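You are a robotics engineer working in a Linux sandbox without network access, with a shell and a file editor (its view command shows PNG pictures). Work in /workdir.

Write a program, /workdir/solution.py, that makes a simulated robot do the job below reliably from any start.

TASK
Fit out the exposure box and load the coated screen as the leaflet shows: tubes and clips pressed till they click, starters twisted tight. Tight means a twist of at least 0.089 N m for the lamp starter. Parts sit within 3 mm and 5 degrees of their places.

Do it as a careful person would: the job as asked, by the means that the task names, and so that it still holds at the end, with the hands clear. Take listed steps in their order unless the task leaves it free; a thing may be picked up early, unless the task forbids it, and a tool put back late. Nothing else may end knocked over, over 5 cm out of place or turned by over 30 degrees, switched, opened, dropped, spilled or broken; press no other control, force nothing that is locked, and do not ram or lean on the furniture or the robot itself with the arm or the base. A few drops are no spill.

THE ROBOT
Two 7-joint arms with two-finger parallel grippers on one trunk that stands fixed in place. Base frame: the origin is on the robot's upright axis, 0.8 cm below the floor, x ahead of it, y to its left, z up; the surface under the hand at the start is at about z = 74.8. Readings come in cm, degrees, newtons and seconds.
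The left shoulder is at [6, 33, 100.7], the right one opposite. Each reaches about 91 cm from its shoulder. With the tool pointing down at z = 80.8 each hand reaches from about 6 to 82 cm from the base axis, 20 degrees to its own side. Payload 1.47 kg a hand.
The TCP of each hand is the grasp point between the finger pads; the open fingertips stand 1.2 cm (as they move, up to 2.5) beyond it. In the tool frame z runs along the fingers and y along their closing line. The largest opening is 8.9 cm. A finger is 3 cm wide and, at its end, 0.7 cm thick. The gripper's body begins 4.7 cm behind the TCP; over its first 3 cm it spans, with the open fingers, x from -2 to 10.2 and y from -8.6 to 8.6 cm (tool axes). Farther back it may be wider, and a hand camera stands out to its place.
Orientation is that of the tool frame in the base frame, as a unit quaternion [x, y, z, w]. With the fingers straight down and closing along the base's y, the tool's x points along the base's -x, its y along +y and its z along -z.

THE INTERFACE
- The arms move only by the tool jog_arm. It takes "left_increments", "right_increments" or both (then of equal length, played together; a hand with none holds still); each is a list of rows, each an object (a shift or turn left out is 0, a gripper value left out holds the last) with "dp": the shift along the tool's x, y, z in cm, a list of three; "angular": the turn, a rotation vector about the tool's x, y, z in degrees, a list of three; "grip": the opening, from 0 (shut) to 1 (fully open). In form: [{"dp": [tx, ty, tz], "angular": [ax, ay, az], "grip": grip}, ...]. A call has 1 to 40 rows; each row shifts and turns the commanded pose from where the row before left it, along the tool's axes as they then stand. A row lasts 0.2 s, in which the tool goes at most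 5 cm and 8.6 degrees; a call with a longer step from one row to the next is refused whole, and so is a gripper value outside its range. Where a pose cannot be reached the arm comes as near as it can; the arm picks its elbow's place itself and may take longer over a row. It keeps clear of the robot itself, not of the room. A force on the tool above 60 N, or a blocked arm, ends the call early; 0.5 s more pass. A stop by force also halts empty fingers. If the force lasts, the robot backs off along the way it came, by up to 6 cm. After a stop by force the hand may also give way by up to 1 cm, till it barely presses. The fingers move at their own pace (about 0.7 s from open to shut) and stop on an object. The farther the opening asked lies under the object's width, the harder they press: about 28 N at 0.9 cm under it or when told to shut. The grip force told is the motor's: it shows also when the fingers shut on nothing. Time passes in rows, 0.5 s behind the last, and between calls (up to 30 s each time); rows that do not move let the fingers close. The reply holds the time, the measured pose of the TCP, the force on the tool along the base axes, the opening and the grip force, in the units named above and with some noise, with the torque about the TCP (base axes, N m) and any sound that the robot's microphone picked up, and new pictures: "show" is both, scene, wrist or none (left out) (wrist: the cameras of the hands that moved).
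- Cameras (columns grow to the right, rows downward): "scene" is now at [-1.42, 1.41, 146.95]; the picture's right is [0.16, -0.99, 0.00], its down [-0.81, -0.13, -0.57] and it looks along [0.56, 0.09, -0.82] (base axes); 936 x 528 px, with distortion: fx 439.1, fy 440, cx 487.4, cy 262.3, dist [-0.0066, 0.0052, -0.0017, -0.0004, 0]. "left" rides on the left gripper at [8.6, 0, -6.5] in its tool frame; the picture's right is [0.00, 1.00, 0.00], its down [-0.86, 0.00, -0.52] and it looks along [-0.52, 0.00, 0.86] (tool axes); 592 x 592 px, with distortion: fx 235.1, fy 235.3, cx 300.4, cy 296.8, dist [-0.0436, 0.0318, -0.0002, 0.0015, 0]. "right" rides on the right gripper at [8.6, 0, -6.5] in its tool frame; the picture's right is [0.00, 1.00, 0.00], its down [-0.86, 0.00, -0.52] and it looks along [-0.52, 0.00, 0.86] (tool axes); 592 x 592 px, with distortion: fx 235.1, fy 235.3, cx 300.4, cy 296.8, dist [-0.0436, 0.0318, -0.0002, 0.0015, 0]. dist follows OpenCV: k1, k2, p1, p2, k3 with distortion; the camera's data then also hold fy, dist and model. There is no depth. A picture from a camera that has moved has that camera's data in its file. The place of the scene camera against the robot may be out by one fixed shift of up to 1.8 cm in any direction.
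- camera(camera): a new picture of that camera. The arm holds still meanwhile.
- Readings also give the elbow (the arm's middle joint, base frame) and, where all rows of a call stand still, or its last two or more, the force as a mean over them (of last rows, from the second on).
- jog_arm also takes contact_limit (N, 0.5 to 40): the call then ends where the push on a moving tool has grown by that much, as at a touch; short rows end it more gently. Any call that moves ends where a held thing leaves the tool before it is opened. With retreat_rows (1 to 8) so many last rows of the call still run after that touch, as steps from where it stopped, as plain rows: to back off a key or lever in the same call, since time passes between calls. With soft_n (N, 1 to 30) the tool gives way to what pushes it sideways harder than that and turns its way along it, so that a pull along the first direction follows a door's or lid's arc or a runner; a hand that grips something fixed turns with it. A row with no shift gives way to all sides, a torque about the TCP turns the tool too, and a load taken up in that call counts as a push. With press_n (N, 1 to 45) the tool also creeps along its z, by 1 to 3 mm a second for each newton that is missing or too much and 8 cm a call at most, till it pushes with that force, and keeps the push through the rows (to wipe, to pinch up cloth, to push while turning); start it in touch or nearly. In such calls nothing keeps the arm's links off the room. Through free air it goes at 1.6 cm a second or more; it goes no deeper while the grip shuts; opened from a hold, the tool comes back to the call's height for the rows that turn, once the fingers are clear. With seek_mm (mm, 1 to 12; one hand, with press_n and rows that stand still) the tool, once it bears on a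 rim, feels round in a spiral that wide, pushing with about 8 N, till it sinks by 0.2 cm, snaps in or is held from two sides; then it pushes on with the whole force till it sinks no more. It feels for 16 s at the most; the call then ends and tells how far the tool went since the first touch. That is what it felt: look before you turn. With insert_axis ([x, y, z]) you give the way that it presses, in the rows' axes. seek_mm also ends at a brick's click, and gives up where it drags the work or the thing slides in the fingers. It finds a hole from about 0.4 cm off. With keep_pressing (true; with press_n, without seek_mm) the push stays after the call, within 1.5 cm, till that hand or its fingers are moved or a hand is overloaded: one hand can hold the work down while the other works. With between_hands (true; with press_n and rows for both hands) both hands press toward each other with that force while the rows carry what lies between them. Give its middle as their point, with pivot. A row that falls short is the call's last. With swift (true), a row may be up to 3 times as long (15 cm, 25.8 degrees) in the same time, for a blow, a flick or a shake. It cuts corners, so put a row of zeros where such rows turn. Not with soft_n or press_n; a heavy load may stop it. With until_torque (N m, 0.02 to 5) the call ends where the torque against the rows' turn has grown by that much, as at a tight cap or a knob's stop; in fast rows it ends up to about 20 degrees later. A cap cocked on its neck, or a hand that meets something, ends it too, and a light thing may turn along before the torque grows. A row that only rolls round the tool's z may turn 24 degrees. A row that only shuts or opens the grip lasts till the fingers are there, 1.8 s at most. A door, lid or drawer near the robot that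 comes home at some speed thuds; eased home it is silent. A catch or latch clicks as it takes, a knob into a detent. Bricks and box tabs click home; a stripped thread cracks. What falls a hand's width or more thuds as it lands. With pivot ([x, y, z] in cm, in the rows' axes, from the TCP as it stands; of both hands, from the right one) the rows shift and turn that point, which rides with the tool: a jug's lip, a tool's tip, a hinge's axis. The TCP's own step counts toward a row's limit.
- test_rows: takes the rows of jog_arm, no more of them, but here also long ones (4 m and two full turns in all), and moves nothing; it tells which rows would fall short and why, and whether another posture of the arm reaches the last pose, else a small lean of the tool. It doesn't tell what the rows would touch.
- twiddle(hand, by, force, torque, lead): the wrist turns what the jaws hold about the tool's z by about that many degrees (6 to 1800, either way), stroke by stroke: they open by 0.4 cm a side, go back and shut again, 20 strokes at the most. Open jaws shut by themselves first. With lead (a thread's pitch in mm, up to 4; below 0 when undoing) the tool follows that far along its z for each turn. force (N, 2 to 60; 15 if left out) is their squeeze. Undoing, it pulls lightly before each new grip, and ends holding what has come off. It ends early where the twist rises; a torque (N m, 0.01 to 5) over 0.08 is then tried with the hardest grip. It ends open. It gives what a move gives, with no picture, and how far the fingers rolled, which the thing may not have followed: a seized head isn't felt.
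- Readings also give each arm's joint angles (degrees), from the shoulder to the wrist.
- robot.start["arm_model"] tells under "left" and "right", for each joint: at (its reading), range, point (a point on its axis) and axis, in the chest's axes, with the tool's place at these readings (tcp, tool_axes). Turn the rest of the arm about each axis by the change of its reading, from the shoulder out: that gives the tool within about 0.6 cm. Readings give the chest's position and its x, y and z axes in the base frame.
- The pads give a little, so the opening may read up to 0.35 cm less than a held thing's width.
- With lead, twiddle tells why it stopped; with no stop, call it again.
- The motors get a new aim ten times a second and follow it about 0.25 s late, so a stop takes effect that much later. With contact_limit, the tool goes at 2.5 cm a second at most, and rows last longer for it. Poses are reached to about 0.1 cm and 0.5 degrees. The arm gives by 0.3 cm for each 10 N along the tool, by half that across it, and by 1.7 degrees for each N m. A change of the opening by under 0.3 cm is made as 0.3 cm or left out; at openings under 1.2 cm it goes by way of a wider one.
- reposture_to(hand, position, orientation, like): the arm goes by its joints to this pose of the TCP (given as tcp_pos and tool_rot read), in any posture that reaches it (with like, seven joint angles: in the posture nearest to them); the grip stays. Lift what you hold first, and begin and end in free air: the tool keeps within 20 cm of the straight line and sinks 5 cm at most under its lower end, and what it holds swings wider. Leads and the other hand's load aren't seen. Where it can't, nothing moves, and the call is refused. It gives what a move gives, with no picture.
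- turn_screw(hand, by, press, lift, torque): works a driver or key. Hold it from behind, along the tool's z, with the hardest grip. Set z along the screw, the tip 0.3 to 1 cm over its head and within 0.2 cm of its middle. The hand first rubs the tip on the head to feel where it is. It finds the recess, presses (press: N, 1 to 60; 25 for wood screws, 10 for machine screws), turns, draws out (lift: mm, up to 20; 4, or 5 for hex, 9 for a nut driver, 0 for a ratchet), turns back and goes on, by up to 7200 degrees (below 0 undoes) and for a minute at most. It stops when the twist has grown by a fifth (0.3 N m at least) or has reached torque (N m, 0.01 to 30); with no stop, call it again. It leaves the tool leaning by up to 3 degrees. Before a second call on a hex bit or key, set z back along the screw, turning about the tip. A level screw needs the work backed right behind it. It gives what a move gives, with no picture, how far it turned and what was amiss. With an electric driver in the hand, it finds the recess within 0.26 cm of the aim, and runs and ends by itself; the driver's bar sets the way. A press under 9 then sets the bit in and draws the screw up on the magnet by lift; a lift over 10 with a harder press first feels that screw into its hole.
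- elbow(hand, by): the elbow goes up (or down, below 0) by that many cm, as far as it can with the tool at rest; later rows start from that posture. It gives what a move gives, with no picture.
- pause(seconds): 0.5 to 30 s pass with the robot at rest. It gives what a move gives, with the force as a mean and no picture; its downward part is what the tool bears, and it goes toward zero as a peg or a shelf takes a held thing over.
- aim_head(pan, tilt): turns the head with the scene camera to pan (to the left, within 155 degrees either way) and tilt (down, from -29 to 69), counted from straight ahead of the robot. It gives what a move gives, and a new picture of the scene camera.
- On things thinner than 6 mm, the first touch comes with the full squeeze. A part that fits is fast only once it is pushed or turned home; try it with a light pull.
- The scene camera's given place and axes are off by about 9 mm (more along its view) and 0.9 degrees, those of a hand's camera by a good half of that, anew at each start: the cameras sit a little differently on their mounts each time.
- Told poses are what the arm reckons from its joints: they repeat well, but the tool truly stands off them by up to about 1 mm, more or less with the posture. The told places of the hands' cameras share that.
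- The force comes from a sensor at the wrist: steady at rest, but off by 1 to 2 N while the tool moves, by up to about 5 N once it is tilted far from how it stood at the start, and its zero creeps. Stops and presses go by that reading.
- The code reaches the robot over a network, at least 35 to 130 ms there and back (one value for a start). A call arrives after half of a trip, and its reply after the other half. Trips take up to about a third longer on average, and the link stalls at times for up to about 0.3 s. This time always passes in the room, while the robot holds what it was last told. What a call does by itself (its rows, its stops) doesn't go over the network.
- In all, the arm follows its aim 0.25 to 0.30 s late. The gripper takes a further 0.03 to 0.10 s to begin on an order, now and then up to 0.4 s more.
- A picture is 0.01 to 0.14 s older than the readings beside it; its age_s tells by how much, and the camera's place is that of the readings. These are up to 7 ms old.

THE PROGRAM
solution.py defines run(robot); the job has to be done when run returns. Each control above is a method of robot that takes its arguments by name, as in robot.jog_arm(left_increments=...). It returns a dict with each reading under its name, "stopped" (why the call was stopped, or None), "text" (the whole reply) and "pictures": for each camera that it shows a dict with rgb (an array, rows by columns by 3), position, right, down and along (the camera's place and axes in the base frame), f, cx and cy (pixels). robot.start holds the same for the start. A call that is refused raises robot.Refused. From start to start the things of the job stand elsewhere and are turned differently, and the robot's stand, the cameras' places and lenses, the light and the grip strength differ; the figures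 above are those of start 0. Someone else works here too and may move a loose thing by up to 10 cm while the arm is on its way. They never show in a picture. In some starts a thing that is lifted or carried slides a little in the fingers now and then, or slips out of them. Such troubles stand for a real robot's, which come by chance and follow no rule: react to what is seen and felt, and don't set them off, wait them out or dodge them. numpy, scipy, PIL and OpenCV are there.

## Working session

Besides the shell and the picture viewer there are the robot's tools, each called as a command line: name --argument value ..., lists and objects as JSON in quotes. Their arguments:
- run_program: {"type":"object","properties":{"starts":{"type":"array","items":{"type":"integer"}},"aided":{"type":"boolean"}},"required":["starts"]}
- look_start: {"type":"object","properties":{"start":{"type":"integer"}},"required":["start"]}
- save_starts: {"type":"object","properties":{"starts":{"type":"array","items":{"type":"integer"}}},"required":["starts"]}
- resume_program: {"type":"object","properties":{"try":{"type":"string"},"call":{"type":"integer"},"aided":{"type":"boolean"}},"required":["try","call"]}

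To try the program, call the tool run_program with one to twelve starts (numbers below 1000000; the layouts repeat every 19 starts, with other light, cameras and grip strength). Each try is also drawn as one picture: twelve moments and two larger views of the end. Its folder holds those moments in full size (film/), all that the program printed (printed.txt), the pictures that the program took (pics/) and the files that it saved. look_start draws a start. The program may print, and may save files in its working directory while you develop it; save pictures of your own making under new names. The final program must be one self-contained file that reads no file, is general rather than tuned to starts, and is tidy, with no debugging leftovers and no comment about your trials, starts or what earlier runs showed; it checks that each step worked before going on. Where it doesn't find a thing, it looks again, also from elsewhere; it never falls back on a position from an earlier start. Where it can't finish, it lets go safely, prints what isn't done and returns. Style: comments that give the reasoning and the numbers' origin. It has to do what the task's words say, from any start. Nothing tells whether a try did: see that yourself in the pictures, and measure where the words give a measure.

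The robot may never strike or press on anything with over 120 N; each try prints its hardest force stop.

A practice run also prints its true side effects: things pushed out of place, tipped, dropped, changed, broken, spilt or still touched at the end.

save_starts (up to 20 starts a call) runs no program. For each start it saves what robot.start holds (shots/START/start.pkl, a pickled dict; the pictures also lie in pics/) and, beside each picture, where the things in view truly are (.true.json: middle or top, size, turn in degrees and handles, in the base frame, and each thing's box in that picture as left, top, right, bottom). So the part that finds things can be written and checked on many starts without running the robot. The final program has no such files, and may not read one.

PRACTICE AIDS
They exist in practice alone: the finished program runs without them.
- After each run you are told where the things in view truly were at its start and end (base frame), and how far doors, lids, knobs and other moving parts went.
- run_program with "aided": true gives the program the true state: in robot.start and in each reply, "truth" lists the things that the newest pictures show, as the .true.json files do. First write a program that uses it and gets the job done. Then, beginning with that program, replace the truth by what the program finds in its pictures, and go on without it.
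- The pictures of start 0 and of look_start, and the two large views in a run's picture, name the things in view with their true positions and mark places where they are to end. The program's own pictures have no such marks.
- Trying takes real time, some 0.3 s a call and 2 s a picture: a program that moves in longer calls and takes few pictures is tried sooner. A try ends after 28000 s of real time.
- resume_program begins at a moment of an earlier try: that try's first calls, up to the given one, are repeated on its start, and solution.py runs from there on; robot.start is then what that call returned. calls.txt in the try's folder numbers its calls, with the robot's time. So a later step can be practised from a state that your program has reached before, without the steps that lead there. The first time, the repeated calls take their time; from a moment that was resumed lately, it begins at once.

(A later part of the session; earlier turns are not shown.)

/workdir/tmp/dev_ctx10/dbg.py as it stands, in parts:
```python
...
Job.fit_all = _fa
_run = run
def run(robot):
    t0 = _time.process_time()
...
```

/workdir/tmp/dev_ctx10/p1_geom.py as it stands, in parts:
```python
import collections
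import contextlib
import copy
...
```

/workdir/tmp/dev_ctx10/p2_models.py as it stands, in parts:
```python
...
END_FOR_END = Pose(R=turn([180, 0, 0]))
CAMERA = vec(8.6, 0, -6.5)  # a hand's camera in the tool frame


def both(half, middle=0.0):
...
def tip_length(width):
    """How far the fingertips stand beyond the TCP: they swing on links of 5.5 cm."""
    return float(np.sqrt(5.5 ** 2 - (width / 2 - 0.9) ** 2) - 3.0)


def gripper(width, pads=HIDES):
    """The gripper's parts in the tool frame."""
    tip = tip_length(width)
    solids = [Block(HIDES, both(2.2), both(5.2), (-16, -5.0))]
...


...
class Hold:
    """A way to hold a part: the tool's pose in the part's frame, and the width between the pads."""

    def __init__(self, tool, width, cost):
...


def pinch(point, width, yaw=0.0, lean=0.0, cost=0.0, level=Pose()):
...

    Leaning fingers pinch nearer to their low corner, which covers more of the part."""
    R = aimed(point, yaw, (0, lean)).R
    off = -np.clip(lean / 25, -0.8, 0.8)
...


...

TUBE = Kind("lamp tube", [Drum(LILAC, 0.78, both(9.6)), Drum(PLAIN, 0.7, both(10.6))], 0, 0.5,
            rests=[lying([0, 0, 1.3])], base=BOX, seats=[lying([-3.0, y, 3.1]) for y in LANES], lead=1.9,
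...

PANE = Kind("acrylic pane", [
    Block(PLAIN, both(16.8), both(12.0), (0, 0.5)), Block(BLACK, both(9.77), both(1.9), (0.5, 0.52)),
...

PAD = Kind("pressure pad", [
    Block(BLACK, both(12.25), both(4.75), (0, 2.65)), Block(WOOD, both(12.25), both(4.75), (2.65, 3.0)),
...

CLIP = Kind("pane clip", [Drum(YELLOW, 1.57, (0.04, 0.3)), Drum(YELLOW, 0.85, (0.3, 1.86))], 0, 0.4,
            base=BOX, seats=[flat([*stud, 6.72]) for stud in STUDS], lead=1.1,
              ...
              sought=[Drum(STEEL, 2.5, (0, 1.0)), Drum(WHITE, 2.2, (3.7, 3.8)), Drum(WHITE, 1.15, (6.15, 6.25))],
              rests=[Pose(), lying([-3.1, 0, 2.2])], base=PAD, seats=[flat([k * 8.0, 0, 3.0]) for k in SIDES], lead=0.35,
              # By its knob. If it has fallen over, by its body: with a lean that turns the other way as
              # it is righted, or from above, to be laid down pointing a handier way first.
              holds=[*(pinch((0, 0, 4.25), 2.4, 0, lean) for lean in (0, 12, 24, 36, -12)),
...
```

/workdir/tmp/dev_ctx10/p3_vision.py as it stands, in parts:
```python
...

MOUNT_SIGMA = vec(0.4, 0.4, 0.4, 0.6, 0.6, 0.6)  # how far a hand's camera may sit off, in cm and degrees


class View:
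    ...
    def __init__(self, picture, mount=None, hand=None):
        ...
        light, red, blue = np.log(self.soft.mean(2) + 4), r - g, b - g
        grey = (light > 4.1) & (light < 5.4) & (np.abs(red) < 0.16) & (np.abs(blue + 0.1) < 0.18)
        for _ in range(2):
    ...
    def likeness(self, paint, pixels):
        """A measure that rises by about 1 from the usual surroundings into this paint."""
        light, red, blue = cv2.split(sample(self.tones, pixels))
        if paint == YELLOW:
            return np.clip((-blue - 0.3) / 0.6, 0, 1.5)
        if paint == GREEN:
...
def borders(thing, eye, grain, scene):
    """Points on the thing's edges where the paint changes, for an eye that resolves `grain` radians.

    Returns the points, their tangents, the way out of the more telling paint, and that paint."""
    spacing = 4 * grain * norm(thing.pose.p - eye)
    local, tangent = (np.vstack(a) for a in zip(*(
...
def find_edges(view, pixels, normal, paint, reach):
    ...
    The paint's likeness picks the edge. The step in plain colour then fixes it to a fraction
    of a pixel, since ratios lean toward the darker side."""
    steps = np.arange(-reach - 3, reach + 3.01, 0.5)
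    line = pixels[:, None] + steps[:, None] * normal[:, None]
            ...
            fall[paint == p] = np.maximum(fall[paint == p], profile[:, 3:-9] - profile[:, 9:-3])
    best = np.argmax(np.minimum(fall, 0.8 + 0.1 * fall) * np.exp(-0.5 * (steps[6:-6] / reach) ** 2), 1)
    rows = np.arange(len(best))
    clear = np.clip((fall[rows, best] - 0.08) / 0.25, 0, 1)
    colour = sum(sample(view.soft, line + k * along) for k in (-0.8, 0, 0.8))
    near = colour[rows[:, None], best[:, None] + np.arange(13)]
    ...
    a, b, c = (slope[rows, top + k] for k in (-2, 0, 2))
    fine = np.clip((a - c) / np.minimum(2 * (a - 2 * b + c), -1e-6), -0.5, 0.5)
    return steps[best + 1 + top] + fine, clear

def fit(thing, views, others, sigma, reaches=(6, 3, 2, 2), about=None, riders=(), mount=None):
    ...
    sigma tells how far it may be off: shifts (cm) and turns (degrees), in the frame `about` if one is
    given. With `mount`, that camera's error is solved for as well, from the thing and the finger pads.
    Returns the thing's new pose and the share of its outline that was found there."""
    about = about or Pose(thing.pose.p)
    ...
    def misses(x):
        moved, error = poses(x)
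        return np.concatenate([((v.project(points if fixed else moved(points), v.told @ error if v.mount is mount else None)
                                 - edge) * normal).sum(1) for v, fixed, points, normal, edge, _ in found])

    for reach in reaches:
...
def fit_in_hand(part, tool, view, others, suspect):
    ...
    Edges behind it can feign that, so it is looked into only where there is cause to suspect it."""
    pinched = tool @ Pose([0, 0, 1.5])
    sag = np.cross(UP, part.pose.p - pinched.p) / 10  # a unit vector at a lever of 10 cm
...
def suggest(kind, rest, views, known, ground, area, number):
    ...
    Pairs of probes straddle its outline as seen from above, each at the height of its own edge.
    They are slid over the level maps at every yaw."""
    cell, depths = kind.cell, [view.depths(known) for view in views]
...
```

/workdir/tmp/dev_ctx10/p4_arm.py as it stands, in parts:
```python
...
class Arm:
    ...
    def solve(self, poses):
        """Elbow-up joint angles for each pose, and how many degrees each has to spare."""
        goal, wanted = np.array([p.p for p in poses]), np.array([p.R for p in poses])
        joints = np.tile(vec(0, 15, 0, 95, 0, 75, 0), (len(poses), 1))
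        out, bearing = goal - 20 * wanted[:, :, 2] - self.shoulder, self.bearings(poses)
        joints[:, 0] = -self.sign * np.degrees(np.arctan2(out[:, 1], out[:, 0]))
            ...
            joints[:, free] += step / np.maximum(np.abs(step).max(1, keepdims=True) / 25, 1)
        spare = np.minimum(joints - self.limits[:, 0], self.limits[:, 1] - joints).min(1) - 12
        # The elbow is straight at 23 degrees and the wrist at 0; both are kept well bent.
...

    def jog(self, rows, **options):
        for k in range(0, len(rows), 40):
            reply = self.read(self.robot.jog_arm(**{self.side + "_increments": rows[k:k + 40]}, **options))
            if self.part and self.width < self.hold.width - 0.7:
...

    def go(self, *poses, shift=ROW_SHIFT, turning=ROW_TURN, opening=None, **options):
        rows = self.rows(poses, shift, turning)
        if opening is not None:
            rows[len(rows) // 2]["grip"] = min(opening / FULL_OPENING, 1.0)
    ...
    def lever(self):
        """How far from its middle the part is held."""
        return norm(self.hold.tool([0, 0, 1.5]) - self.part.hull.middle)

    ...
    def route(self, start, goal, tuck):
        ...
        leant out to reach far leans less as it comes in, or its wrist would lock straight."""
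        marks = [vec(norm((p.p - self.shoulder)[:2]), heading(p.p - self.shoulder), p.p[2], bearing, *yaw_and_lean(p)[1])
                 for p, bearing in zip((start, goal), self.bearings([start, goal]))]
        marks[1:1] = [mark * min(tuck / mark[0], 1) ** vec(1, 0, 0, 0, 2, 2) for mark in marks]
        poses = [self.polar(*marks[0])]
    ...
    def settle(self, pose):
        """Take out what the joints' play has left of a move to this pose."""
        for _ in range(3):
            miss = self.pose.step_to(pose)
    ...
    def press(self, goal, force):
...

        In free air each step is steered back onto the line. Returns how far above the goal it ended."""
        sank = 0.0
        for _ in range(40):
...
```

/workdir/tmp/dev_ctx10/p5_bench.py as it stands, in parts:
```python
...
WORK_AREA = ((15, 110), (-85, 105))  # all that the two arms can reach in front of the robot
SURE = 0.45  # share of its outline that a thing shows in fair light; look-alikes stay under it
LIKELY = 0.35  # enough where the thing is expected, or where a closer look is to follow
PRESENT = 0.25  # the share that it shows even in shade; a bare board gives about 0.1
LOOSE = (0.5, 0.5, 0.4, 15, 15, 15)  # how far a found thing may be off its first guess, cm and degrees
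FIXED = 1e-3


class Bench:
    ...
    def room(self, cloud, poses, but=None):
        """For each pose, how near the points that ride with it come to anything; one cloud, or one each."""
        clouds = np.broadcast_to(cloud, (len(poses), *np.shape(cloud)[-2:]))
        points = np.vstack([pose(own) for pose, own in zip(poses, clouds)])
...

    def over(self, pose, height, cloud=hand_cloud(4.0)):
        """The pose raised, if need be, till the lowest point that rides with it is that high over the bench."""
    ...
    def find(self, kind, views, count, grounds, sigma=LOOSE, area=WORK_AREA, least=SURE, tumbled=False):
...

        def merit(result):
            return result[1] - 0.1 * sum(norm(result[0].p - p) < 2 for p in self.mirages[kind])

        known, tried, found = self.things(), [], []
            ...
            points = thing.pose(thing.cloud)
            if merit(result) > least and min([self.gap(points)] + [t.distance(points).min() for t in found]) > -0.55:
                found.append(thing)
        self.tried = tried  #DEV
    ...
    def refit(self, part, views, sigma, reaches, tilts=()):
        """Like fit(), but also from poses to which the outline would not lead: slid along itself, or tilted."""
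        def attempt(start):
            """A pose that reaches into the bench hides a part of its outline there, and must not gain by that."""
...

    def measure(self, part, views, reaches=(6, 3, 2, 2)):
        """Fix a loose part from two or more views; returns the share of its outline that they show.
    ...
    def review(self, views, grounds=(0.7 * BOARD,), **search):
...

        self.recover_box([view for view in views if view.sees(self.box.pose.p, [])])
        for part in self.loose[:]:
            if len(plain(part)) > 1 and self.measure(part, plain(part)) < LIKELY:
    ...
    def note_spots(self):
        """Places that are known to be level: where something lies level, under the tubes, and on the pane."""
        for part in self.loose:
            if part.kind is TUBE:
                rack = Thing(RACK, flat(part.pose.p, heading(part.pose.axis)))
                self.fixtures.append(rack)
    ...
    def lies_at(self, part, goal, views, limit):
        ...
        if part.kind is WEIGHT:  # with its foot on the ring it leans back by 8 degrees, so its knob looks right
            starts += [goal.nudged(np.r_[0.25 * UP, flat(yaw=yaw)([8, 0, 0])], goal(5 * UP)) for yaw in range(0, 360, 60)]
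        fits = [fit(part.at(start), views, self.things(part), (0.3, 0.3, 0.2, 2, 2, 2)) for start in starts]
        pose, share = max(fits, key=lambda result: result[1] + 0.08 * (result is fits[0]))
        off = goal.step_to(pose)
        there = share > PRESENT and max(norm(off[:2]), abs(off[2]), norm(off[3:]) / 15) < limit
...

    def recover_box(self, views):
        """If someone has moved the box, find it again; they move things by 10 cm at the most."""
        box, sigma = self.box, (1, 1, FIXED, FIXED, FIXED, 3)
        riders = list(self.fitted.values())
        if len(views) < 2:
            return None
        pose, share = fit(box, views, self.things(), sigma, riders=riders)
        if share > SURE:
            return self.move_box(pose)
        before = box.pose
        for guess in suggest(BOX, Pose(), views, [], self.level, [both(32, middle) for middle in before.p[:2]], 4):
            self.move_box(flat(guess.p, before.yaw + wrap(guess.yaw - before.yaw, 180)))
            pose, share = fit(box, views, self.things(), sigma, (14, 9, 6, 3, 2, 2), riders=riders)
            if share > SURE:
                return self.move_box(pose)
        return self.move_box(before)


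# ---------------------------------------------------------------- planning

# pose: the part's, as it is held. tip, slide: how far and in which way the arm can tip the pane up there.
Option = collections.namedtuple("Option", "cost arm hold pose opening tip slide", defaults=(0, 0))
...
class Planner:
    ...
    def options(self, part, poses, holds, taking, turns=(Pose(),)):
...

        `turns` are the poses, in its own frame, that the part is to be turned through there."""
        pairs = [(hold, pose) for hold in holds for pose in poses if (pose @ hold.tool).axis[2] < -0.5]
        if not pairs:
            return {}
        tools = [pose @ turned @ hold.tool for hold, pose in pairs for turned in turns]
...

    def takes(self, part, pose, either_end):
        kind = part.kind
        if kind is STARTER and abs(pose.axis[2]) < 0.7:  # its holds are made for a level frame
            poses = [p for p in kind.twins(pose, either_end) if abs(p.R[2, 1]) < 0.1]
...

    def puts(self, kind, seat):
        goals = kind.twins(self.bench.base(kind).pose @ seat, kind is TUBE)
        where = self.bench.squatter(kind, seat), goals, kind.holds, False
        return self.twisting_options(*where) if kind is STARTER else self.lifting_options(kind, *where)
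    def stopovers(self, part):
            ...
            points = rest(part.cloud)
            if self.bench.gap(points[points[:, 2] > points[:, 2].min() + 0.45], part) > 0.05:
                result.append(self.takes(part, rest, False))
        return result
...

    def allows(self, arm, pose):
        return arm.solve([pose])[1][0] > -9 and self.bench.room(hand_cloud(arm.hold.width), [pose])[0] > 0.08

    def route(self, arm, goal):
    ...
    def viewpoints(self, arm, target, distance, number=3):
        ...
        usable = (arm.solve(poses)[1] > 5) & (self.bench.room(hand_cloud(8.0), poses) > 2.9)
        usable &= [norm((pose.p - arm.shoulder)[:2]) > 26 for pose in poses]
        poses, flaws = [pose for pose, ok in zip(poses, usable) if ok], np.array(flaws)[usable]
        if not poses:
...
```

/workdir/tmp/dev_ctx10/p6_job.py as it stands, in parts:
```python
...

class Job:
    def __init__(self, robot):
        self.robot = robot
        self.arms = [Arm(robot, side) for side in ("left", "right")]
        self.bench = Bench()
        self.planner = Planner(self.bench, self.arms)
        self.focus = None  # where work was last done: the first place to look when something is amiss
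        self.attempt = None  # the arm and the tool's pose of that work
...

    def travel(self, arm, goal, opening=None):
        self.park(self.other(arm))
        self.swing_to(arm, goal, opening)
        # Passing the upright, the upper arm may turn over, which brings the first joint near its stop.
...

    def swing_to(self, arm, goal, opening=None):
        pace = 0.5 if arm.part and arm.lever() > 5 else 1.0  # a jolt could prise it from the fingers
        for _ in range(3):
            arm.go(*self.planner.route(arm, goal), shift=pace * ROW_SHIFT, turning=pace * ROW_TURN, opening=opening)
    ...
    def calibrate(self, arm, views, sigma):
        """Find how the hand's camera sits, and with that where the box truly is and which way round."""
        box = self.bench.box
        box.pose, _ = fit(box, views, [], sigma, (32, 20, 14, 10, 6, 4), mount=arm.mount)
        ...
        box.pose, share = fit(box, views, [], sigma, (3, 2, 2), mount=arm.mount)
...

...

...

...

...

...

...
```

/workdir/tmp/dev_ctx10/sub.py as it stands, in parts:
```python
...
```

```bash
cd /workdir && grep -vE "\] +fit " runs/043_start101/log.txt | grep -E "=====|seat_starter|turn_over|hand_over|set_down|=> (True|False) off|wind_back" | cut -c1-260 | sed -n 1,60p
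```

```text
[33 88 p15]  ===== lamp tube
[71 172 p19]    => True off [-0.01  0.06 -0.04] F [-1.2  0.1  7.5] M [-0.34  0.09 -0.11] 
[88 197 p19]     => True off [ 0.01 -0.12  0.15] F [-1.7 -1.1 16.8]
[128 250 p23]    => True off [0.05 0.01 0.15] F [-2.5 -0.7  8.8] M [-0.37  0.06 -0.11] 
[141 265 p23]     => True off [0.02 0.04 0.14] F [-2.1  1.1 11.9]
[182 318 p27]    => True off [ 0.01  0.03 -0.03] F [-0.71 -0.4   7.4 ] M [ 0.27 -0.04 -0.06] 
[200 345 p27]     => True off [ 0.07 -0.04  0.02] F [-2.3  0.7 17.9]
[205 351 p27]  ===== lamp starter
[228 389 p31]   seat_starter left P[47.76  9.74 81.38]
[251 416 p31]    => True off [ 0.05  0.1  -0.05] F [-0.51 -0.69  4.41] M [-0.17 -0.02  0.24] 8:0.02 16:0.01 24:0.02 32:0.01 40:0.02 48:0.01 56:0.02 64:0.02 72:0.04 80:0.07 83:0.06 86:0.05 89:0.04 90:0.06 90:0.07 91:0.05 91:0.24
[270 452 p33]  set_down opt(right c1.4 lean0 op3.7 [ 48.77 -13.1   76.74])
[301 496 p37]  hand_over right 
[321 536 p40]   seat_starter left P[60.25  9.05 81.59]
[361 584 p40]    => False off [-0.12 -0.06 -0.16] F [ 1.01 -0.48  3.2 ] M [-0.05 -0.06 -0.  ] 8:0.00 16:0.01 24:0.01 32:-0.00 40:-0.00 48:0.00 56:-0.00 64:-0.01 72:-0.01 80:-0.01 83:0.00 86:-0.01 87:-0.01 87:-0.01 87:-0.01 88:-0.01 89:-0.00 89:-0.01 90:-0.00 9
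[367 592 p40]   turn_over left
[367 592 p40]    hand_over left 
[375 609 p41]    set_down opt(right c1.1 lean0 op3.7 [ 48.77 -13.1   76.74])
[411 680 p45]  hand_over left 
[431 721 p48]   seat_starter right P[60.31  8.97 81.65]
[468 766 p48]    => True off [-0.07 -0.05 -0.1 ] F [-0.13 -0.12  4.4 ] M [ 0.17 -0.14  0.27] 8:-0.02 16:0.01 24:0.00 32:0.00 40:-0.01 48:0.00 56:0.00 64:-0.01 72:-0.02 80:0.01 83:-0.02 86:-0.02 87:-0.02 87:0.03 88:-0.03 89:-0.03 89:0.04 90:-0.02 90:-0.02 91:0.
[488 794 p50]  hand_over right 
[505 834 p53]   seat_starter left P[54.03  9.39 81.54]
[541 878 p53]    => False off [-0.04 -0.03 -0.14] F [-0.35  0.24  5.3 ] M [ 0.   -0.04 -0.  ] 8:0.00 16:0.01 24:0.01 32:0.01 40:-0.00 48:0.00 56:0.00 64:-0.01 72:-0.00 80:0.01 83:-0.00 86:-0.00 89:-0.00 90:0.01 90:-0.00 91:0.01 91:0.00 92:-0.00 93:-0.00 93:-0.
[548 887 p53]   turn_over left
[548 887 p53]    hand_over left 
[558 905 p54]    set_down opt(right c1.1 lean0 op3.7 [ 48.77 -13.1   76.74])
[593 972 p58]  hand_over left 
[612 1012 p61]   seat_starter right P[54.06  9.22 81.57]
[658 1069 p61]    => True off [-0.06  0.08 -0.02] F [0.39 0.12 3.9 ] M [-0.03 -0.15  0.44] 8:0.00 16:-0.01 24:0.01 32:0.01 40:0.00 48:-0.00 56:0.01 64:0.01 72:0.00 80:0.03 83:0.02 86:0.04 89:0.04 89:0.03 90:0.04 90:0.04 91:0.02 92:0.04 92:0.04 93:0.05 94:0.05 
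[660 1072 p61]  ===== acrylic pane
[707 1148 p66]    => True off [-0.02 -0.05  0.15] F [-0.63 -0.09  7.52] M [0.58 0.1  0.34] 0.14:0.1/7.1 0.14:2.2/7.7 0.14:6.8/4.4 0.15:7.9/3.5 0.15:5.2/5.7 0.17:2.5/6.9 0.17:2.5/9.1 0.13:4.3/7.0 0.16:5.3/3.9 0.14:4.5/5.3 0.14:4.2/3.8 0.14:3.4/4.4 0.13:2.3/4.3 
[713 1155 p68]  ===== pane clip
[751 1220 p72]     => True off [ 0.03  0.05 -0.04] F [ 2.3  1.9 13.3]
[751 1220 p72]    => True off [ 0.03  0.05 -0.04] F [ 2.3  1.9 13.3] M [ 0.03 -0.04  0.04] 
[793 1281 p76]     => True off [-0.11 -0.14 -0.18] F [ 1.7  0.7 13. ]
[793 1281 p76]    => True off [-0.11 -0.14 -0.18] F [ 1.7  0.7 13. ] M [ 0.06 -0.01  0.02] 
[838 1358 p82]     => True off [ 0.22  0.06 -0.04] F [-0.3  0.5 16. ]
[838 1358 p82]    => True off [ 0.22  0.06 -0.04] F [-0.3  0.5 16. ] M [-0.    0.05 -0.02] 
[858 1391 p84]  set_down opt(right c2.2 lean24 op3.4 [ 48.77 -13.1   75.67])
[911 1468 p90]     => True off [0.11 0.01 0.14] F [-0.61 -0.11 16.1 ]
[911 1468 p90]    => True off [0.11 0.01 0.14] F [-0.61 -0.11 16.1 ] M [0.   0.05 0.01] 
[917 1475 p90]  ===== coated screen
[980 1583 p97]    => True off [ 0.04 -0.04  0.01] F [-0.91  0.31  4.91] M [0.25 0.11 0.08] 0.05:0.8/3.2 0.06:0.5/2.1 0.05:0.3/0.9 0.03:1.1/4.0 0.02:3.5/2.4 0.02:4.3/4.7 0.01:6.0/5.8 0.01:3.9/1.0 -0.00:0.5/1.8 0.02:0.2/1.1 -0.00:0.7/4.4 0.01:0.2/1.6 0.01:0.6/1.
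[986 1591 p99]  ===== pressure pad
[1027 1653 p103]    => True off [ 0.02 -0.02  0.01] F [-0.91  0.5   4.7 ] M [-0.49  0.02 -0.13] 0.01:0.5/4.7 0.01:1.0/4.7
[1033 1660 p105]  ===== steel weight
[1064 1711 p109]    => True off [0.01 0.03 0.1 ] F [1.91 0.73 8.  ] M [-0.07  0.02 -0.  ] 
[1099 1760 p115]    => True off [-0.02  0.02 -0.09] F [1.9  0.42 8.4 ] M [-0.1   0.03  0.02] 
```

```bash
cd /workdir && cat > dev/build.sh <<'E'
#!/bin/bash
# usage: build.sh [extra file]  -> solution.py ; without extra file = final (DEV lines stripped)
cd /workdir
if [ -n "$1" ]; then cat dev/p[0-9]*_*.py $@ > solution.py; else cat dev/p[0-9]*_*.py | grep -v '#DEV' > solution.py; fi
python3 -m py_compile solution.py && wc -l solution.py
E
cd dev && python3 - <<'E'
from sub import *
sub('p1_geom.py','import collections\n','''"""Fit out the exposure box and load the coated screen.

The steps are the leaflet's: 3 tubes, 3 starters, the pane, 4 clips, the screen, the pad and 2 weights.

Every thing is modelled as blocks and drums, and is found by fitting that outline to the edges in the
pictures. The cameras sit about 5 mm off their told places while the seats have about 1.5 mm of play,
so each hand's camera is first calibrated on the box, and a held part and its seat are then measured
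in one and the same picture. A planner picks the arm and the hold; what no one hand can bring to its
seat is put down on the way or passed to the other hand. Each part is checked before the next one:
tubes and clips by their click, starters by their twist, and the loose parts by the camera.

Lengths are in cm, angles in degrees, forces in N and moments in N m, unless a comment says otherwise.
"""
import collections
''')
sub('p2_models.py','''              rests=[Pose(), lying([-3.1, 0, 2.2])], base=PAD, seats=[flat([k * 8.0, 0, 3.0]) for k in SIDES], lead=0.35,
''','''              rests=[Pose(), lying([-3.1, 0, 2.2])],
              base=PAD, seats=[flat([k * 8.0, 0, 3.0]) for k in SIDES], lead=0.35,
''')
sub('p3_vision.py','''        return np.concatenate([((v.project(points if fixed else moved(points), v.told @ error if v.mount is mount else None)
                                 - edge) * normal).sum(1) for v, fixed, points, normal, edge, _ in found])
''','''        eyes = {view: view.told @ error for view in views if view.mount is mount}
        return np.concatenate([((v.project(points if fixed else moved(points), eyes.get(v)) - edge) * normal).sum(1)
                               for v, fixed, points, normal, edge, _ in found])
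''')
sub('p4_arm.py','''        marks = [vec(norm((p.p - self.shoulder)[:2]), heading(p.p - self.shoulder), p.p[2], bearing, *yaw_and_lean(p)[1])
                 for p, bearing in zip((start, goal), self.bearings([start, goal]))]
''','''        marks = [vec(norm((p.p - self.shoulder)[:2]), heading(p.p - self.shoulder), p.p[2], *self.bearings([p]),
                     *yaw_and_lean(p)[1]) for p in (start, goal)]
''')
sub('p5_bench.py','''            starts += [goal.nudged(np.r_[0.25 * UP, flat(yaw=yaw)([8, 0, 0])], goal(5 * UP)) for yaw in range(0, 360, 60)]
''','''            starts += [goal.nudged(np.r_[0.25 * UP, flat(yaw=yaw)([8, 0, 0])], goal(5 * UP))
                       for yaw in range(0, 360, 60)]
''')
E
grep -n "starts\b" p[0-9]*_*.py | head -20
```

```text
p5_bench.py:106:        starts = [level.nudged(np.r_[0, 0, 0, flat(yaw=yaw)([tilt, 0, 0])], pose(part.solids[0].middle))
p5_bench.py:108:        starts += [pose.moved(1.3 * k * way) for way in pose.R.T[part.hull.half > 7]
p5_bench.py:110:        for other, better in map(attempt, starts):
p5_bench.py:168:        starts = [goal]
p5_bench.py:170:            starts += [goal.nudged(np.r_[0.25 * UP, flat(yaw=yaw)([8, 0, 0])], goal(5 * UP))
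p5_bench.py:172:        fits = [fit(part.at(start), views, self.things(part), (0.3, 0.3, 0.2, 2, 2, 2)) for start in starts]
```

```bash
cd /workdir/dev && python3 - <<'E'
from sub import *
# ---- p2
f='p2_models.py'
sub(f,'''CAMERA = vec(8.6, 0, -6.5)  # a hand's camera in the tool frame
''','''CAMERA = vec(8.6, 0, -6.5)  # a hand's camera in the tool frame
PINCH = vec(0, 0, 1.5)  # where the pads bear on a part, in the tool frame: 1 cm behind the shut fingertips
''')
sub(f,'''    """How far the fingertips stand beyond the TCP: they swing on links of 5.5 cm."""
''','''    """How far the fingertips stand beyond the TCP. Links of 5.5 cm give the stated 1.2 (open) to 2.5 cm."""
''')
sub(f,'''    """The gripper's parts in the tool frame."""
''','''    """The gripper's body, pads and links in the tool frame, from the robot's data and its camera's view of them."""
''')
sub(f,'''    """A way to hold a part: the tool's pose in the part's frame, and the width between the pads."""
''','''    """A way to hold a part: the tool's pose in the part's frame, the width between the pads, the planner's cost."""
''')
sub(f,'''    Leaning fingers pinch nearer to their low corner, which covers more of the part."""
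''','''    Leaning fingers pinch nearer to their low corner, 1.5 cm off their middle, which covers more of the part."""
''')
sub(f,'''TUBE = Kind("lamp tube"''','''# A tube waits in cradles, with its axis 1.3 cm over the board. Leaning holds are for seats at the end of the reach.
TUBE = Kind("lamp tube"''')
sub(f,'''PANE = Kind("acrylic pane", [''','''# The sheet itself is all but invisible. What shows is its black film strip, its two tabs and its four corner marks.
PANE = Kind("acrylic pane", [''')
sub(f,'''PAD = Kind("pressure pad", [''','''# Foam under a wooden plate, with a handle and two rings. At 9.5 cm it is too wide to take but by the handle.
PAD = Kind("pressure pad", [''')
sub(f,'''CLIP = Kind("pane clip"''','''# A flange under a knob, with a hole from below for the stud.
CLIP = Kind("pane clip"''')
# ---- p3
f='p3_vision.py'
sub(f,'''MOUNT_SIGMA = vec(0.4, 0.4, 0.4, 0.6, 0.6, 0.6)  # how far a hand's camera may sit off, in cm and degrees
''','''MOUNT_SIGMA = vec(0.4, 0.4, 0.4, 0.6, 0.6, 0.6)  # how far a hand's camera may sit off, by the robot's data
SURE = 0.45  # share of its outline that a thing shows in fair light; look-alikes stay under it
LIKELY = 0.35  # enough where the thing is expected, or where a closer look is to follow
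PRESENT = 0.25  # the share that it shows even in shade; a bare board gives about 0.1
''')
sub('p5_bench.py','''SURE = 0.45  # share of its outline that a thing shows in fair light; look-alikes stay under it
LIKELY = 0.35  # enough where the thing is expected, or where a closer look is to follow
PRESENT = 0.25  # the share that it shows even in shade; a bare board gives about 0.1
''','')
sub(f,'''        grey = (light > 4.1)''','''        # Grey is what has hardly any colour and is neither in deep shade nor burnt out (values of 56 to 217).
        grey = (light > 4.1)''')
sub(f,'''        """A measure that rises by about 1 from the usual surroundings into this paint."""
''','''        """A measure that rises by about 1 from the usual surroundings into this paint.

        Each divisor is that paint's contrast to the bench and the boards; the last paint is WOOD."""
''')
sub(f,'''    """Points on the thing's edges where the paint changes, for an eye that resolves `grain` radians.

    Returns''','''    """Points on the thing's edges where the paint changes, for an eye that resolves `grain` radians.

    They lie 4 grains apart, and the paint is looked up a good grain to either side of each.
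    Returns''')
sub(f,'''    of a pixel, since ratios lean toward the darker side."""
''','''    of a pixel, since ratios lean toward the darker side. Samples lie half a pixel apart, and a
    fall is taken over 3 pixels, the width of a blurred edge."""
''')
sub(f,'''    best = np.argmax(np.minimum(fall''','''    # Among edges that are all plain, the nearer one wins rather than the stronger.
    best = np.argmax(np.minimum(fall''')
sub(f,'''(fall[rows, best] - 0.08) / 0.25, 0, 1)
''','''(fall[rows, best] - 0.08) / 0.25, 0, 1)  # the pictures' grain alone gives up to 0.08
''')
sub(f,'''    fine = np.clip((a - c) / np.minimum(2 * (a - 2 * b + c), -1e-6), -0.5, 0.5)
''','''    fine = np.clip((a - c) / np.minimum(2 * (a - 2 * b + c), -1e-6), -0.5, 0.5)  # the top of a parabola
''')
sub(f,'''    given. With `mount`, that camera's error is solved for as well, from the thing and the finger pads.
''','''    given. Each round looks for edges within the next of `reaches`, in pixels.
    With `mount`, that camera's error is solved for as well, from the thing and the finger pads.
''')
sub(f,'''    pinched = tool @ Pose([0, 0, 1.5])''','''    pinched = tool @ Pose(PINCH)''')
sub('p4_arm.py','''self.hold.tool([0, 0, 1.5])''','''self.hold.tool(PINCH)''')
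sub('p6_job.py','''hold.tool([0, 0, 1.5])''','''hold.tool(PINCH)''')
sub(f,'''    They are slid over the level maps at every yaw."""''','''    Up to 40 pairs for each paint are slid over the level maps, at every yaw."""''')
# ---- p4
f='p4_arm.py'
sub(f,'''        """Elbow-up joint angles for each pose, and how many degrees each has to spare."""
''','''        """Elbow-up joint angles for each pose, and how many degrees each has to spare.

        Damped least squares, from a half-stretched posture that points toward the pose."""
''')
sub(f,'''        spare = np.minimum(joints - self.limits[:, 0]''','''        # The robot places the elbow by itself, so its joints may differ from these by some 12 degrees.
        spare = np.minimum(joints - self.limits[:, 0]''')
sub(f,'''    def jog(self, rows, **options):
''','''    def jog(self, rows, **options):
        """Play rows, 40 to a call. The pads give by 0.35 cm; fingers that close by twice that have lost the part."""
''')
sub(f,'''    def go(self, *poses, shift=ROW_SHIFT, turning=ROW_TURN, opening=None, **options):
''','''    def go(self, *poses, shift=ROW_SHIFT, turning=ROW_TURN, opening=None, **options):
        """Move through the poses; a new opening is taken half way, where the hand is farthest from everything."""
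''')
sub(f,'''        """Take out what the joints' play has left of a move to this pose."""
''','''        """Take out what the joints' play (0.1 cm, 0.5 degrees) has left of a move, to less than half of that."""
''')
sub(f,'''        In free air each step is steered back onto the line. Returns how far above the goal it ended."""
''','''        In free air (under 1.2 N, the sensor's creep) each step is steered back onto the line. In touch
        each adds 2.5 N, too little to shift the light box. Returns how far above the goal it ended."""
''')
# ---- p5
f='p5_bench.py'
sub(f,'''FIXED = 1e-3
''','''FIXED = 1e-3  # in place of one of those: not at all
''')
sub(f,'''        """For each pose, how near the points that ride with it come to anything; one cloud, or one each."""
''','''        """For each pose, how near the points that ride with it (one cloud, or one each) come to anything.

        More than 3 cm is of no account, which spares most of the work."""
''')
sub(f,'''        def merit(result):
''','''        def merit(result):
            """A place that has misled before needs more to speak for it."""
''')
sub(f,'''            if merit(result) > least and min([self.gap(points)] + [t.distance(points).min() for t in found]) > -0.55:
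''','''            gap = min([self.gap(points)] + [other.distance(points).min() for other in found])
            if merit(result) > least and gap > -0.55:  # deeper than a fit can be off, it is that other thing
''')
between(f,'''        def attempt(start):''','''    def measure(self''','''        def attempt(guess):
            """A pose that reaches into the bench hides a part of its outline there, and must not gain by that."""
            pose, share = fit(part.at(guess), views, self.things(part), sigma, reaches)
            return pose, share / 2 if tilts and pose(part.cloud)[:, 2].min() < self.level - 0.3 else share

        pose, share = attempt(part.pose)
        level = part.levelled(pose, part.kind.rests[:1])
        guesses = [level.nudged(np.r_[0, 0, 0, flat(yaw=yaw)([tilt, 0, 0])], pose(part.solids[0].middle))
                   for tilt in tilts for yaw in range(0, 360, 60)]
        if share < 0.8:  # a fit draws in from about 0.65 cm, so guesses 1.3 cm apart leave no gap
            guesses += [pose.moved(1.3 * k * way) for way in pose.R.T[part.hull.half > 7]
                        for k in (-4, -3, -2, -1, 1, 2, 3, 4)]
        for other, better in map(attempt, guesses):
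            if better > share + 0.03:
                pose, share = other, better
        return pose, share

''')
between(f,'''        starts = [goal]''','''        off = goal.step_to(pose)''','''        guesses = [goal]
        if part.kind is WEIGHT:  # with its foot on the ring it leans back by 8 degrees, so its knob looks right
            guesses += [goal.nudged(np.r_[0.25 * UP, flat(yaw=yaw)([8, 0, 0])], goal(5 * UP))
                        for yaw in range(0, 360, 60)]
        fits = [fit(part.at(guess), views, self.things(part), (0.3, 0.3, 0.2, 2, 2, 2)) for guess in guesses]
        pose, share = max(fits, key=lambda result: result[1] + 0.08 * (result is fits[0]))  # chance gives 0.08
''')
sub(f,'''        """Places that are known to be level: where something lies level, under the tubes, and on the pane."""
''','''        """Places that are known to be level: where something lies level, under the tubes, and on the pane.

        A small part counts as level within 2.5 degrees, a long one within 8."""
''')
sub(f,'''        `turns` are the poses, in its own frame, that the part is to be turned through there."""
''','''        `turns` are the poses, in its own frame, that the part is to be turned through there.
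        The hand needs about 1 mm of room, as it is placed no better. What costs is lean (up to 60 degrees),
        less room than 0.7 cm, a covered camera, joints within 15 degrees of their limits, and an earlier failure."""
''')
sub(f,'''    def takes(self, part, pose, either_end):
''','''    def takes(self, part, pose, either_end):
        """The Options for taking a part that lies in this pose."""
''')
sub(f,'''    def puts(self, kind, seat):
''','''    def puts(self, kind, seat):
        """The Options for fitting a part into this seat."""
''')
sub(f,'''            if self.bench.gap(points[points[:, 2] > points[:, 2].min() + 0.45], part) > 0.05:
''','''            if self.bench.gap(points[points[:, 2] > points[:, 2].min() + 0.45], part) > 0.05:  # its foot may touch
''')
sub(f,'''    def allows(self, arm, pose):
''','''    def allows(self, arm, pose):
        """Whether a hand at work may go on to this pose; for that it may use 9 of the 12 degrees kept in reserve."""
''')
sub(f,'''        usable &= [norm((pose.p - arm.shoulder)[:2]) > 26 for pose in poses]
''','''        usable &= [norm((pose.p - arm.shoulder)[:2]) > 26 for pose in poses]  # nearer in, the arm folds onto itself
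''')
E
sed -n 1,30p p5_bench.py
```

```text
# ---------------------------------------------------------------- what stands where

BENCH_GUESS = 74.3  # the bench is at about 74.8, and the robot stands up to 1 cm higher or lower
WORK_AREA = ((15, 110), (-85, 105))  # all that the two arms can reach in front of the robot
LOOSE = (0.5, 0.5, 0.4, 15, 15, 15)  # how far a found thing may be off its first guess, cm and degrees
FIXED = 1e-3  # in place of one of those: not at all


class Bench:
    """What is known to stand where."""

    def __init__(self):
        self.box = None
        self.fixtures = [Thing(TRUNK, Pose())]
        self.loose = []
        self.fitted = {}  # seat: the part in it
        self.spots = collections.defaultdict(list)  # kind: (thing, pose on it) where it can be put down meanwhile
        self.mirages = collections.defaultdict(list)  # kind: places where one was not there on a closer look

    @property
    def level(self):
        return self.box.pose.p[2] if self.box else BENCH_GUESS

    def things(self, but=None):
        return [t for t in (self.box, *self.fixtures, *self.loose, *self.fitted.values()) if t and t is not but]

    def base(self, kind):
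        """The thing that parts of this kind sit on."""
```

```bash
cd /workdir/dev && python3 - <<'E'
from sub import *
sub('p5_bench.py','''BENCH_GUESS = 74.3  # the bench is at about 74.8, and the robot stands up to 1 cm higher or lower
''','''BENCH_GUESS = 74.0  # the bench's stated height over the floor; good to 1 cm, and used till the box is measured
''')
sub('p5_bench.py','''        self.recover_box([view for view in views if view.sees(self.box.pose.p, [])])
''','''        if not views:
            return
        self.recover_box([view for view in views if view.sees(self.box.pose.p, [])])
''')
between('p5_bench.py','''    def recover_box(self''','''

# ---------------------------------------------------------------- planning''','''    def recover_box(self, views):
        """If someone has moved the box, find it again: within its own half diagonal and 10 cm more."""
        def caught(reaches):
            pose, share = fit(self.box, views, self.things(), (1, 1, FIXED, FIXED, FIXED, 3), reaches,
                              riders=list(self.fitted.values()))
            self.move_box(pose if share > SURE else before)
            return share > SURE

        before = self.box.pose
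        if len(views) < 2 or caught((6, 3, 2, 2)):
            return
        for guess in suggest(BOX, Pose(), views, [], self.level, [both(32, middle) for middle in before.p[:2]], 4):
            self.move_box(flat(guess.p, before.yaw + wrap(guess.yaw - before.yaw, 180)))
            if caught((14, 9, 6, 3, 2, 2)):
                return
''')
f='p6_job.py'
sub(f,'''class Job:
    def __init__(self, robot):
        self.robot = robot
''','''class Job:
    """The work itself: looking, taking, placing and checking, and getting over mishaps."""

    def __init__(self, robot):
        self.robot = robot
        self.mishaps = (Trouble, robot.Refused)
''')
sub(f,'''    def travel(self, arm, goal, opening=None):
''','''    def travel(self, arm, goal, opening=None):
        """One arm works at a time, so the two cannot meet."""
''')
sub(f,'''    def swing_to(self, arm, goal, opening=None):
''','''    def swing_to(self, arm, goal, opening=None):
        """An arm that ends farther off than its play and its load explain has run into a joint's stop."""
''')
sub(f,'''        """Find how the hand's camera sits, and with that where the box truly is and which way round."""
''','''        """Find how the hand's camera sits, and with that where the box truly is and which way round.

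        The head's 3 cm are up to 32 pixels in these pictures."""
''')
sub(f,'''    def survey(self):
''','''    def survey(self):
        """Find the box, calibrate both hands' cameras on it, and find the parts in the same pictures."""
''')
sub(f,'''        clear = part.pose(part.cloud)[:, 2].max() - self.bench.level + 1.2
        self.travel(arm, self.aside(arm, self.bench.over(tool, max(clear + 2, 9))), take.opening)
''','''        clear = self.bench.top_of(part) + 1.2
        high = max(clear + 2, 9)  # over every loose part, wherever someone may have put it
        self.travel(arm, self.aside(arm, self.bench.over(tool, high)), take.opening)
''')
sub(f,'''        arm.go(self.bench.over(part.pose @ hold.tool, max(clear + 2, 9)), shift=2.0)''','''        arm.go(self.bench.over(part.pose @ hold.tool, high), shift=2.0)''')
sub(f,'''        clear, top = arm.pose, tube.pose(tube.cloud)[:, 2].max() - self.bench.level
        tool = self.bench.over(tube.pose @ arm.hold.tool, top, hand_cloud(0.0))
''','''        clear = arm.pose
        tool = self.bench.over(tube.pose @ arm.hold.tool, self.bench.top_of(tube), hand_cloud(0.0))
''')
sub(f,'''        top = part.pose(part.cloud)[:, 2].max() - self.bench.level
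        arm.go(self.bench.over(arm.pose, top + 1.5), shift=1.0)
''','''        arm.go(self.bench.over(arm.pose, self.bench.top_of(part) + 1.5), shift=1.0)
''')
sub('p5_bench.py','''    def over(self, pose, height''','''    def top_of(self, part):
        """How high the part reaches over the bench."""
        return part.pose(part.cloud)[:, 2].max() - self.level

    def over(self, pose, height''')
sub(f,'''    def close_on(self, arm, part, hold):
''','''    def close_on(self, arm, part, hold):
        """Shut the fingers; the opening must then be the part's width, but for the 0.35 cm that the pads give."""
''')
sub(f,'''        if norm(slid) > 0.6:
''','''        if norm(slid) > 0.6:  # too little of it would be left for the taker
''')
sub(f,'''        # Along the starter the taker keeps its distance from the giver's fingers, wherever the starter is.
''','''        # Along the starter the taker keeps 0.08 cm more from the giver's fingers, wherever the starter is.
''')
sub(f,'''        for k, radius in enumerate([0, 0] if kind is PAD else [0.1, 0.16] + [0.22] * 7 + [0.12] * 3 + [0, 0]):
''','''        # Out to a little more than the play, once round in seven steps, and back to the middle.
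        for k, radius in enumerate([0, 0] if kind is PAD else [0.1, 0.16] + [0.22] * 7 + [0.12] * 3 + [0, 0]):
''')
sub(f,'''    def set_down(self, put):
''','''    def set_down(self, put):
        """Lay a part down on the way, pressing just enough to be sure that it rests."""
''')
sub(f,'''    def place(self, put, seat):
''','''    def place(self, put, seat):
        """Fit the held part into a seat; it counts as fitted only once that has been heard, felt or seen."""
''')
sub(f,'''            if part.upside_down:
                return self.turn_over(arm)
''','''            if part.upside_down:
                self.turn_over(arm)
                return
''')
between(f,'''    def empty_hands(self):''',None,'''    def empty_hands(self):
        """Put down whatever is held: on a known level spot, or else gently on what lies below."""
        for arm in self.arms:
            with contextlib.suppress(*self.mishaps):
                put = arm.part and self.planner.put_down(arm)
                if put and not arm.part.tip:
                    self.set_down(put)
            if arm.part:
                part, self.focus = arm.part, arm.part.pose.p
                with contextlib.suppress(*self.mishaps):
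                    arm.go(arm.pose.moved(UP * (self.bench.level - arm.pose.p[2])), shift=0.3, contact_limit=TOUCH)
                    if part.tip:
                        self.tip(arm, part.pose @ tipped(-angle_between(part.pose.axis, UP)), 1)
                    self.release(arm, arm.width + 1.0)

    def carry_out(self, move):
        if not self.pick(move.part, move.take, move.put):
            return
        if move.put.arm is not move.take.arm:
            self.hand_over(move.take.arm, move.put.hold)
        if move.seat:
            self.place(move.put, move.seat)
        elif move.put.hold in DRAGGING:
            self.drag(move.put)
        else:
            self.set_down(move.put)

    def fit_all(self, kind):
        """One step of the leaflet. After any mishap: hands empty, look again, plan again.

        A part needs 4 moves at the most. Three times that, or mishap upon mishap, means that it cannot be done."""
        bench, unsure = self.bench, False
        moves, patience = 12 * len(kind.seats), 5 + 2 * len(kind.seats)
        while bench.empty_seats(kind):
            if not (moves and patience):
                raise Trouble(f"cannot fit every {kind.name}")
            moves -= 1
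            try:
                if unsure or bench.missing(kind) == len(bench.empty_seats(kind)):
                    self.look_again(kind)
                unsure = False
                self.carry_out(self.planner.next_move(kind))
            except self.mishaps as trouble:
                print(f"Looking again, since {trouble}.")
                if self.attempt and kind in self.troubled:  # a first mishap is put down to chance
                    self.planner.failures.append(self.attempt)
                self.empty_hands()
                if getattr(trouble, "place", None) is not None:
                    self.focus = trouble.place
                patience, unsure = patience - 1, True

    def inspect(self):
        """A last look from three sides at all that is not under the pane, against the task's 0.3 cm."""
        bench = self.bench
        views = self.look_at_box(min(self.arms, key=lambda arm: norm(arm.shoulder - bench.box.pose.p)))
        bench.follow_box(views)
        for seat, part in list(bench.fitted.items()):
            if ORDER.index(part.kind) > ORDER.index(PANE) and not bench.lies_at(part, part.pose, views, 0.3):
                bench.loose.append(bench.fitted.pop(seat))

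    def do_all(self):
        self.survey()
        for kind in ORDER:
            self.fit_all(kind)
        self.inspect()
        for _ in range(2):
            if self.bench.empty_seats(WEIGHT) and not self.bench.empty_seats(PAD):  # a lean shows only from the side
                self.fit_all(WEIGHT)
                self.inspect()

    def finish(self):
        """Let go, take the hands away, and tell what is not done."""
        self.empty_hands()
        for arm in self.arms:
            with contextlib.suppress(*self.mishaps):
                self.park(arm)
        undone = [f"{len(seats)} x {kind.name}" for kind in ORDER if (seats := self.bench.empty_seats(kind))]
        print(f"Not fitted: {', '.join(undone)}." if undone else "All parts are fitted.")


def run(robot):
    job = Job(robot)
    try:
        job.do_all()
    except Exception as trouble:  # whatever ends the job, the robot must still let go and report
        print(f"Stopped, since {trouble}.")
    job.finish()
''')
sub(f,'''        bench, unsure = self.bench, False
        moves, patience = 12 * len(kind.seats), 5 + 2 * len(kind.seats)
        while bench.empty_seats(kind):
            if not (moves and patience):
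                raise Trouble(f"cannot fit every {kind.name}")
            moves -= 1
''','''        bench, moves, mishaps, unsure = self.bench, 0, 0, False
        while bench.empty_seats(kind):
            moves += 1
            if moves > 12 * len(kind.seats) or mishaps > 4 + 2 * len(kind.seats):
                raise Trouble(f"not every {kind.name} can be fitted")
''')
sub(f,'''                if self.attempt and kind in self.troubled:  #''','''                if self.attempt and mishaps:  #''')
sub(f,'''                patience, unsure = patience - 1, True''','''                mishaps, unsure = mishaps + 1, True''')
sub(f,'self.mishaps','self.troubles',5)
sub('dbg.py','''_run = run
''','''_do_all = Job.do_all
def _da(s):
    try: _do_all(s)
    except Trouble: raise
    except Exception:
        L(_tb.format_exc()); print(_tb.format_exc()[-700:]); raise
Job.do_all = _da
_run = run
''')
E
cd ..; awk 'length>120 && !/#DEV/ {print FILENAME":"FNR": "$0}' dev/p[0-9]*_*.py; dev/build.sh; cat dev/dry.py | head -30; cat dev/tsurvey.py
```

```text
2007 solution.py
"""planner dry run on the true layouts: no vision, no physics"""
import sys,time; sys.path.insert(0,'/workdir/dev')
from lib import *
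class Rb: pass
def truth(s):
    T={}
    for c in ('scene','left','right'):
        for t in json.load(open(f'/workdir/shots/{s}/pics/000_{c}.true.json'))['things']: T[t['name'],tuple(t['centre'])]=t
    return list(T.values())
for s in map(int,sys.argv[1:]):
    r=Rb(); r.start=pickle.load(open(f'/workdir/shots/{s}/start.pkl','rb')); J=Job(r); B=J.bench; P=J.planner; t0=time.time()
    T=truth(s); B.box=from_truth(T[0]); B.loose=[from_truth(t) for t in T[1:]]
    for p in B.loose:
        if p.kind is not TUBE and p.kind is not STARTER: p.pose.p[2]=max(p.pose.p[2],B.level)
    yw=[heading(p.pose.axis) for p in B.loose if p.kind is TUBE][0]+90
    F=flat(B.box.pose.p,yw); ext=F.local(B.box.pose(B.box.cloud))[:,0].max()
    B.fixtures.append(LEAFLET.at(F@flat([ext+8,0,0])@LEAFLET.rests[0])); B.note_spots()
    for a in J.arms: a.pose=J.rest_pose(a)
    out=[]; vp=[len(P.viewpoints(a,B.box.pose([0,0,4]),34)) for a in J.arms]
    def go(a,goal):
        try:
            ps=P.route(a,goal); a.pose=goal; return ps[0].p[2]-B.level
        except Trouble: a.pose=goal; out.append('NOROUTE'); return 0
    for kind in ORDER:
        out.append('|'+kind.name.split()[1][:2])
        for n in range(9):
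            if all(x in B.fitted for x in kind.seats): break
            try: m=P.next_move(kind)
            except Trouble as e:
                out.append('FAIL')
import sys,time; sys.path.insert(0,'dev')
from lib import *
cv2.setNumThreads(1)
for s in map(int,sys.argv[1:]):
    sc,V,T=survey_views(s); B=Bench(); t0=time.time()
    B.box=B.find(BOX,[sc],1,[0],(2,2,1,FIXED,FIXED,4))[0]
    lf=B.find(LEAFLET,[sc],1,[0],(2,2,.5,FIXED,FIXED,6),((B.box.pose.p[0]+10,110),both(45,B.box.pose.p[1]))); B.fixtures+=lf
    yaw0=wrap(B.box.pose.yaw-T[0]['yaw'])
    if abs(yaw0)>90: B.box.pose=B.box.pose@flat(yaw=180)
    for side,ids in (('left',(0,1,2,3)),('right',(1,2,3,4))):
        W=[V[side][i] for i in ids]
        B.box.pose,sh=fit(B.box,W,[],(2,2,2,.01,.01,3) if side=='left' else (.1,.1,.05,FIXED,FIXED,.2),(32,20,14,10,6,4,3,2,2),mount=W[0].mount)
    of=B.find; M=[]
    def find(kind,*a,**k):
        r=of(kind,*a,**k); mid=kind.at(Pose()).hull.middle; tr=[t['centre'] for t in T if t['name']==kind.name]
        good=[max([sh for p,sh in B.tried if norm(p(mid)-c)<.6],default=0) for c in tr]; bad=[sh for p,sh in B.tried if min(norm(p(mid)-c) for c in tr)>2*kind.at(Pose()).hull.half.max()]
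        if kind is STARTER: M.extend('%s%.2f'%((p.p-B.box.pose.p).round(0),sh)+min(B.things(),key=lambda t:t.distance(p.p[None])[0]).kind.name[-4:]+'%.1f'%min(t.distance(p(kind.at(p).cloud)).min() for t in B.things()) for p,sh in B.tried if sh>.4 and min(norm(p(mid)-c) for c in tr)>3.6)
        M.append('%d/%d'%(100*min(good),100*max(bad,default=0))); return r
    B.find=find
    B.review(V['left']+V['right']); o=[]
    for t in T[1:]:
        c=[(norm(p.pose(p.hull.middle)-t['centre']),angle_between(p.pose.axis,UP)) for p in B.loose if p.kind.name==t['name']]
        e,tl=min(c) if c else (99,0); o.append('%s%.2f%s'%(t['name'].split()[1][:2],e,'' if tl%90<0.01 else '(%.0f/%d)'%(tl,t['tilt'])))
    print(s,'%.0f'%yaw0,[l.pose.p for l in lf],*[x for x in o if float(x[2:6])>.25],*M)
    if lf: pickle.dump([(t.kind.name,t.pose.p,t.pose.R) for t in B.things() if t.kind],open(f'data/{s}/found.pkl','wb'))
```

```bash
cd /workdir && export OMP_NUM_THREADS=1 OPENBLAS_NUM_THREADS=1; (timeout 400 python3 dev/tsurvey.py 20 23 29 30 > tmp/o1.txt 2>&1 &) ; timeout 400 python3 dev/dry.py 0 3 4 2>&1 | cut -c1-400; sleep 20; cat tmp/o1.txt | cut -c1-300; dev/build.sh; grep -c DEV solution.py
```

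```text
Traceback (most recent call last):
  File "/workdir/dev/dry.py", line 11, in <module>
    r=Rb(); r.start=pickle.load(open(f'/workdir/shots/{s}/start.pkl','rb')); J=Job(r); B=J.bench; P=J.planner; t0=time.time()
                                                                               ~~~^^^
  File "all_src", line 1459, in __init__
AttributeError: 'Rb' object has no attribute 'Refused'
2007 solution.py
0
```

```bash
cd /workdir && export OMP_NUM_THREADS=1 OPENBLAS_NUM_THREADS=1; grep -l "class Rb: pass" dev/*.py; sed -i 's/class Rb: pass/class Rb: Refused = KeyboardInterrupt/' dev/*.py; timeout 400 python3 dev/dry.py 0 3 4 2>&1 | cut -c1-500; cat tmp/o1.txt | cut -c1-300
```

```text
dev/dry.py
dev/setup_dry.py
0 [3, 3] st L:1 Rx:2 Rx:4  pa L:3  pa R:3  26s
3 [3, 3] st R:1 Rx:1 R:2  pa L:5  sc L>30/30:9 L:1  pa R15/15:5  29s
4 [3, 3] st R12/12:4 R24/24:7 Rx0/24:7  pa L15/15:5  sc L>15/15:8 L:1  pa R:0  28s
20 -0 [array([78.67, 20.14, 74.89])] cl0.26 85/0 81/9 78/0 85/0 84/0 65/12 70/33
23 1 [array([91.51, -1.82, 75.34])] cl0.30(9/0) 72/0 89/16 79/13 76/0 75/0 65/16 75/30
29 -0 [array([81.17, 23.1 , 74.59])] 65/19 84/24 69/0 78/0 81/17 60/14 73/36
30 1 [array([76.06, 40.51, 76.46])] 62/15 73/20 67/0 68/0 78/0 58/19 [-3. 23.  1.]0.42pane-0.1 66/41
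```

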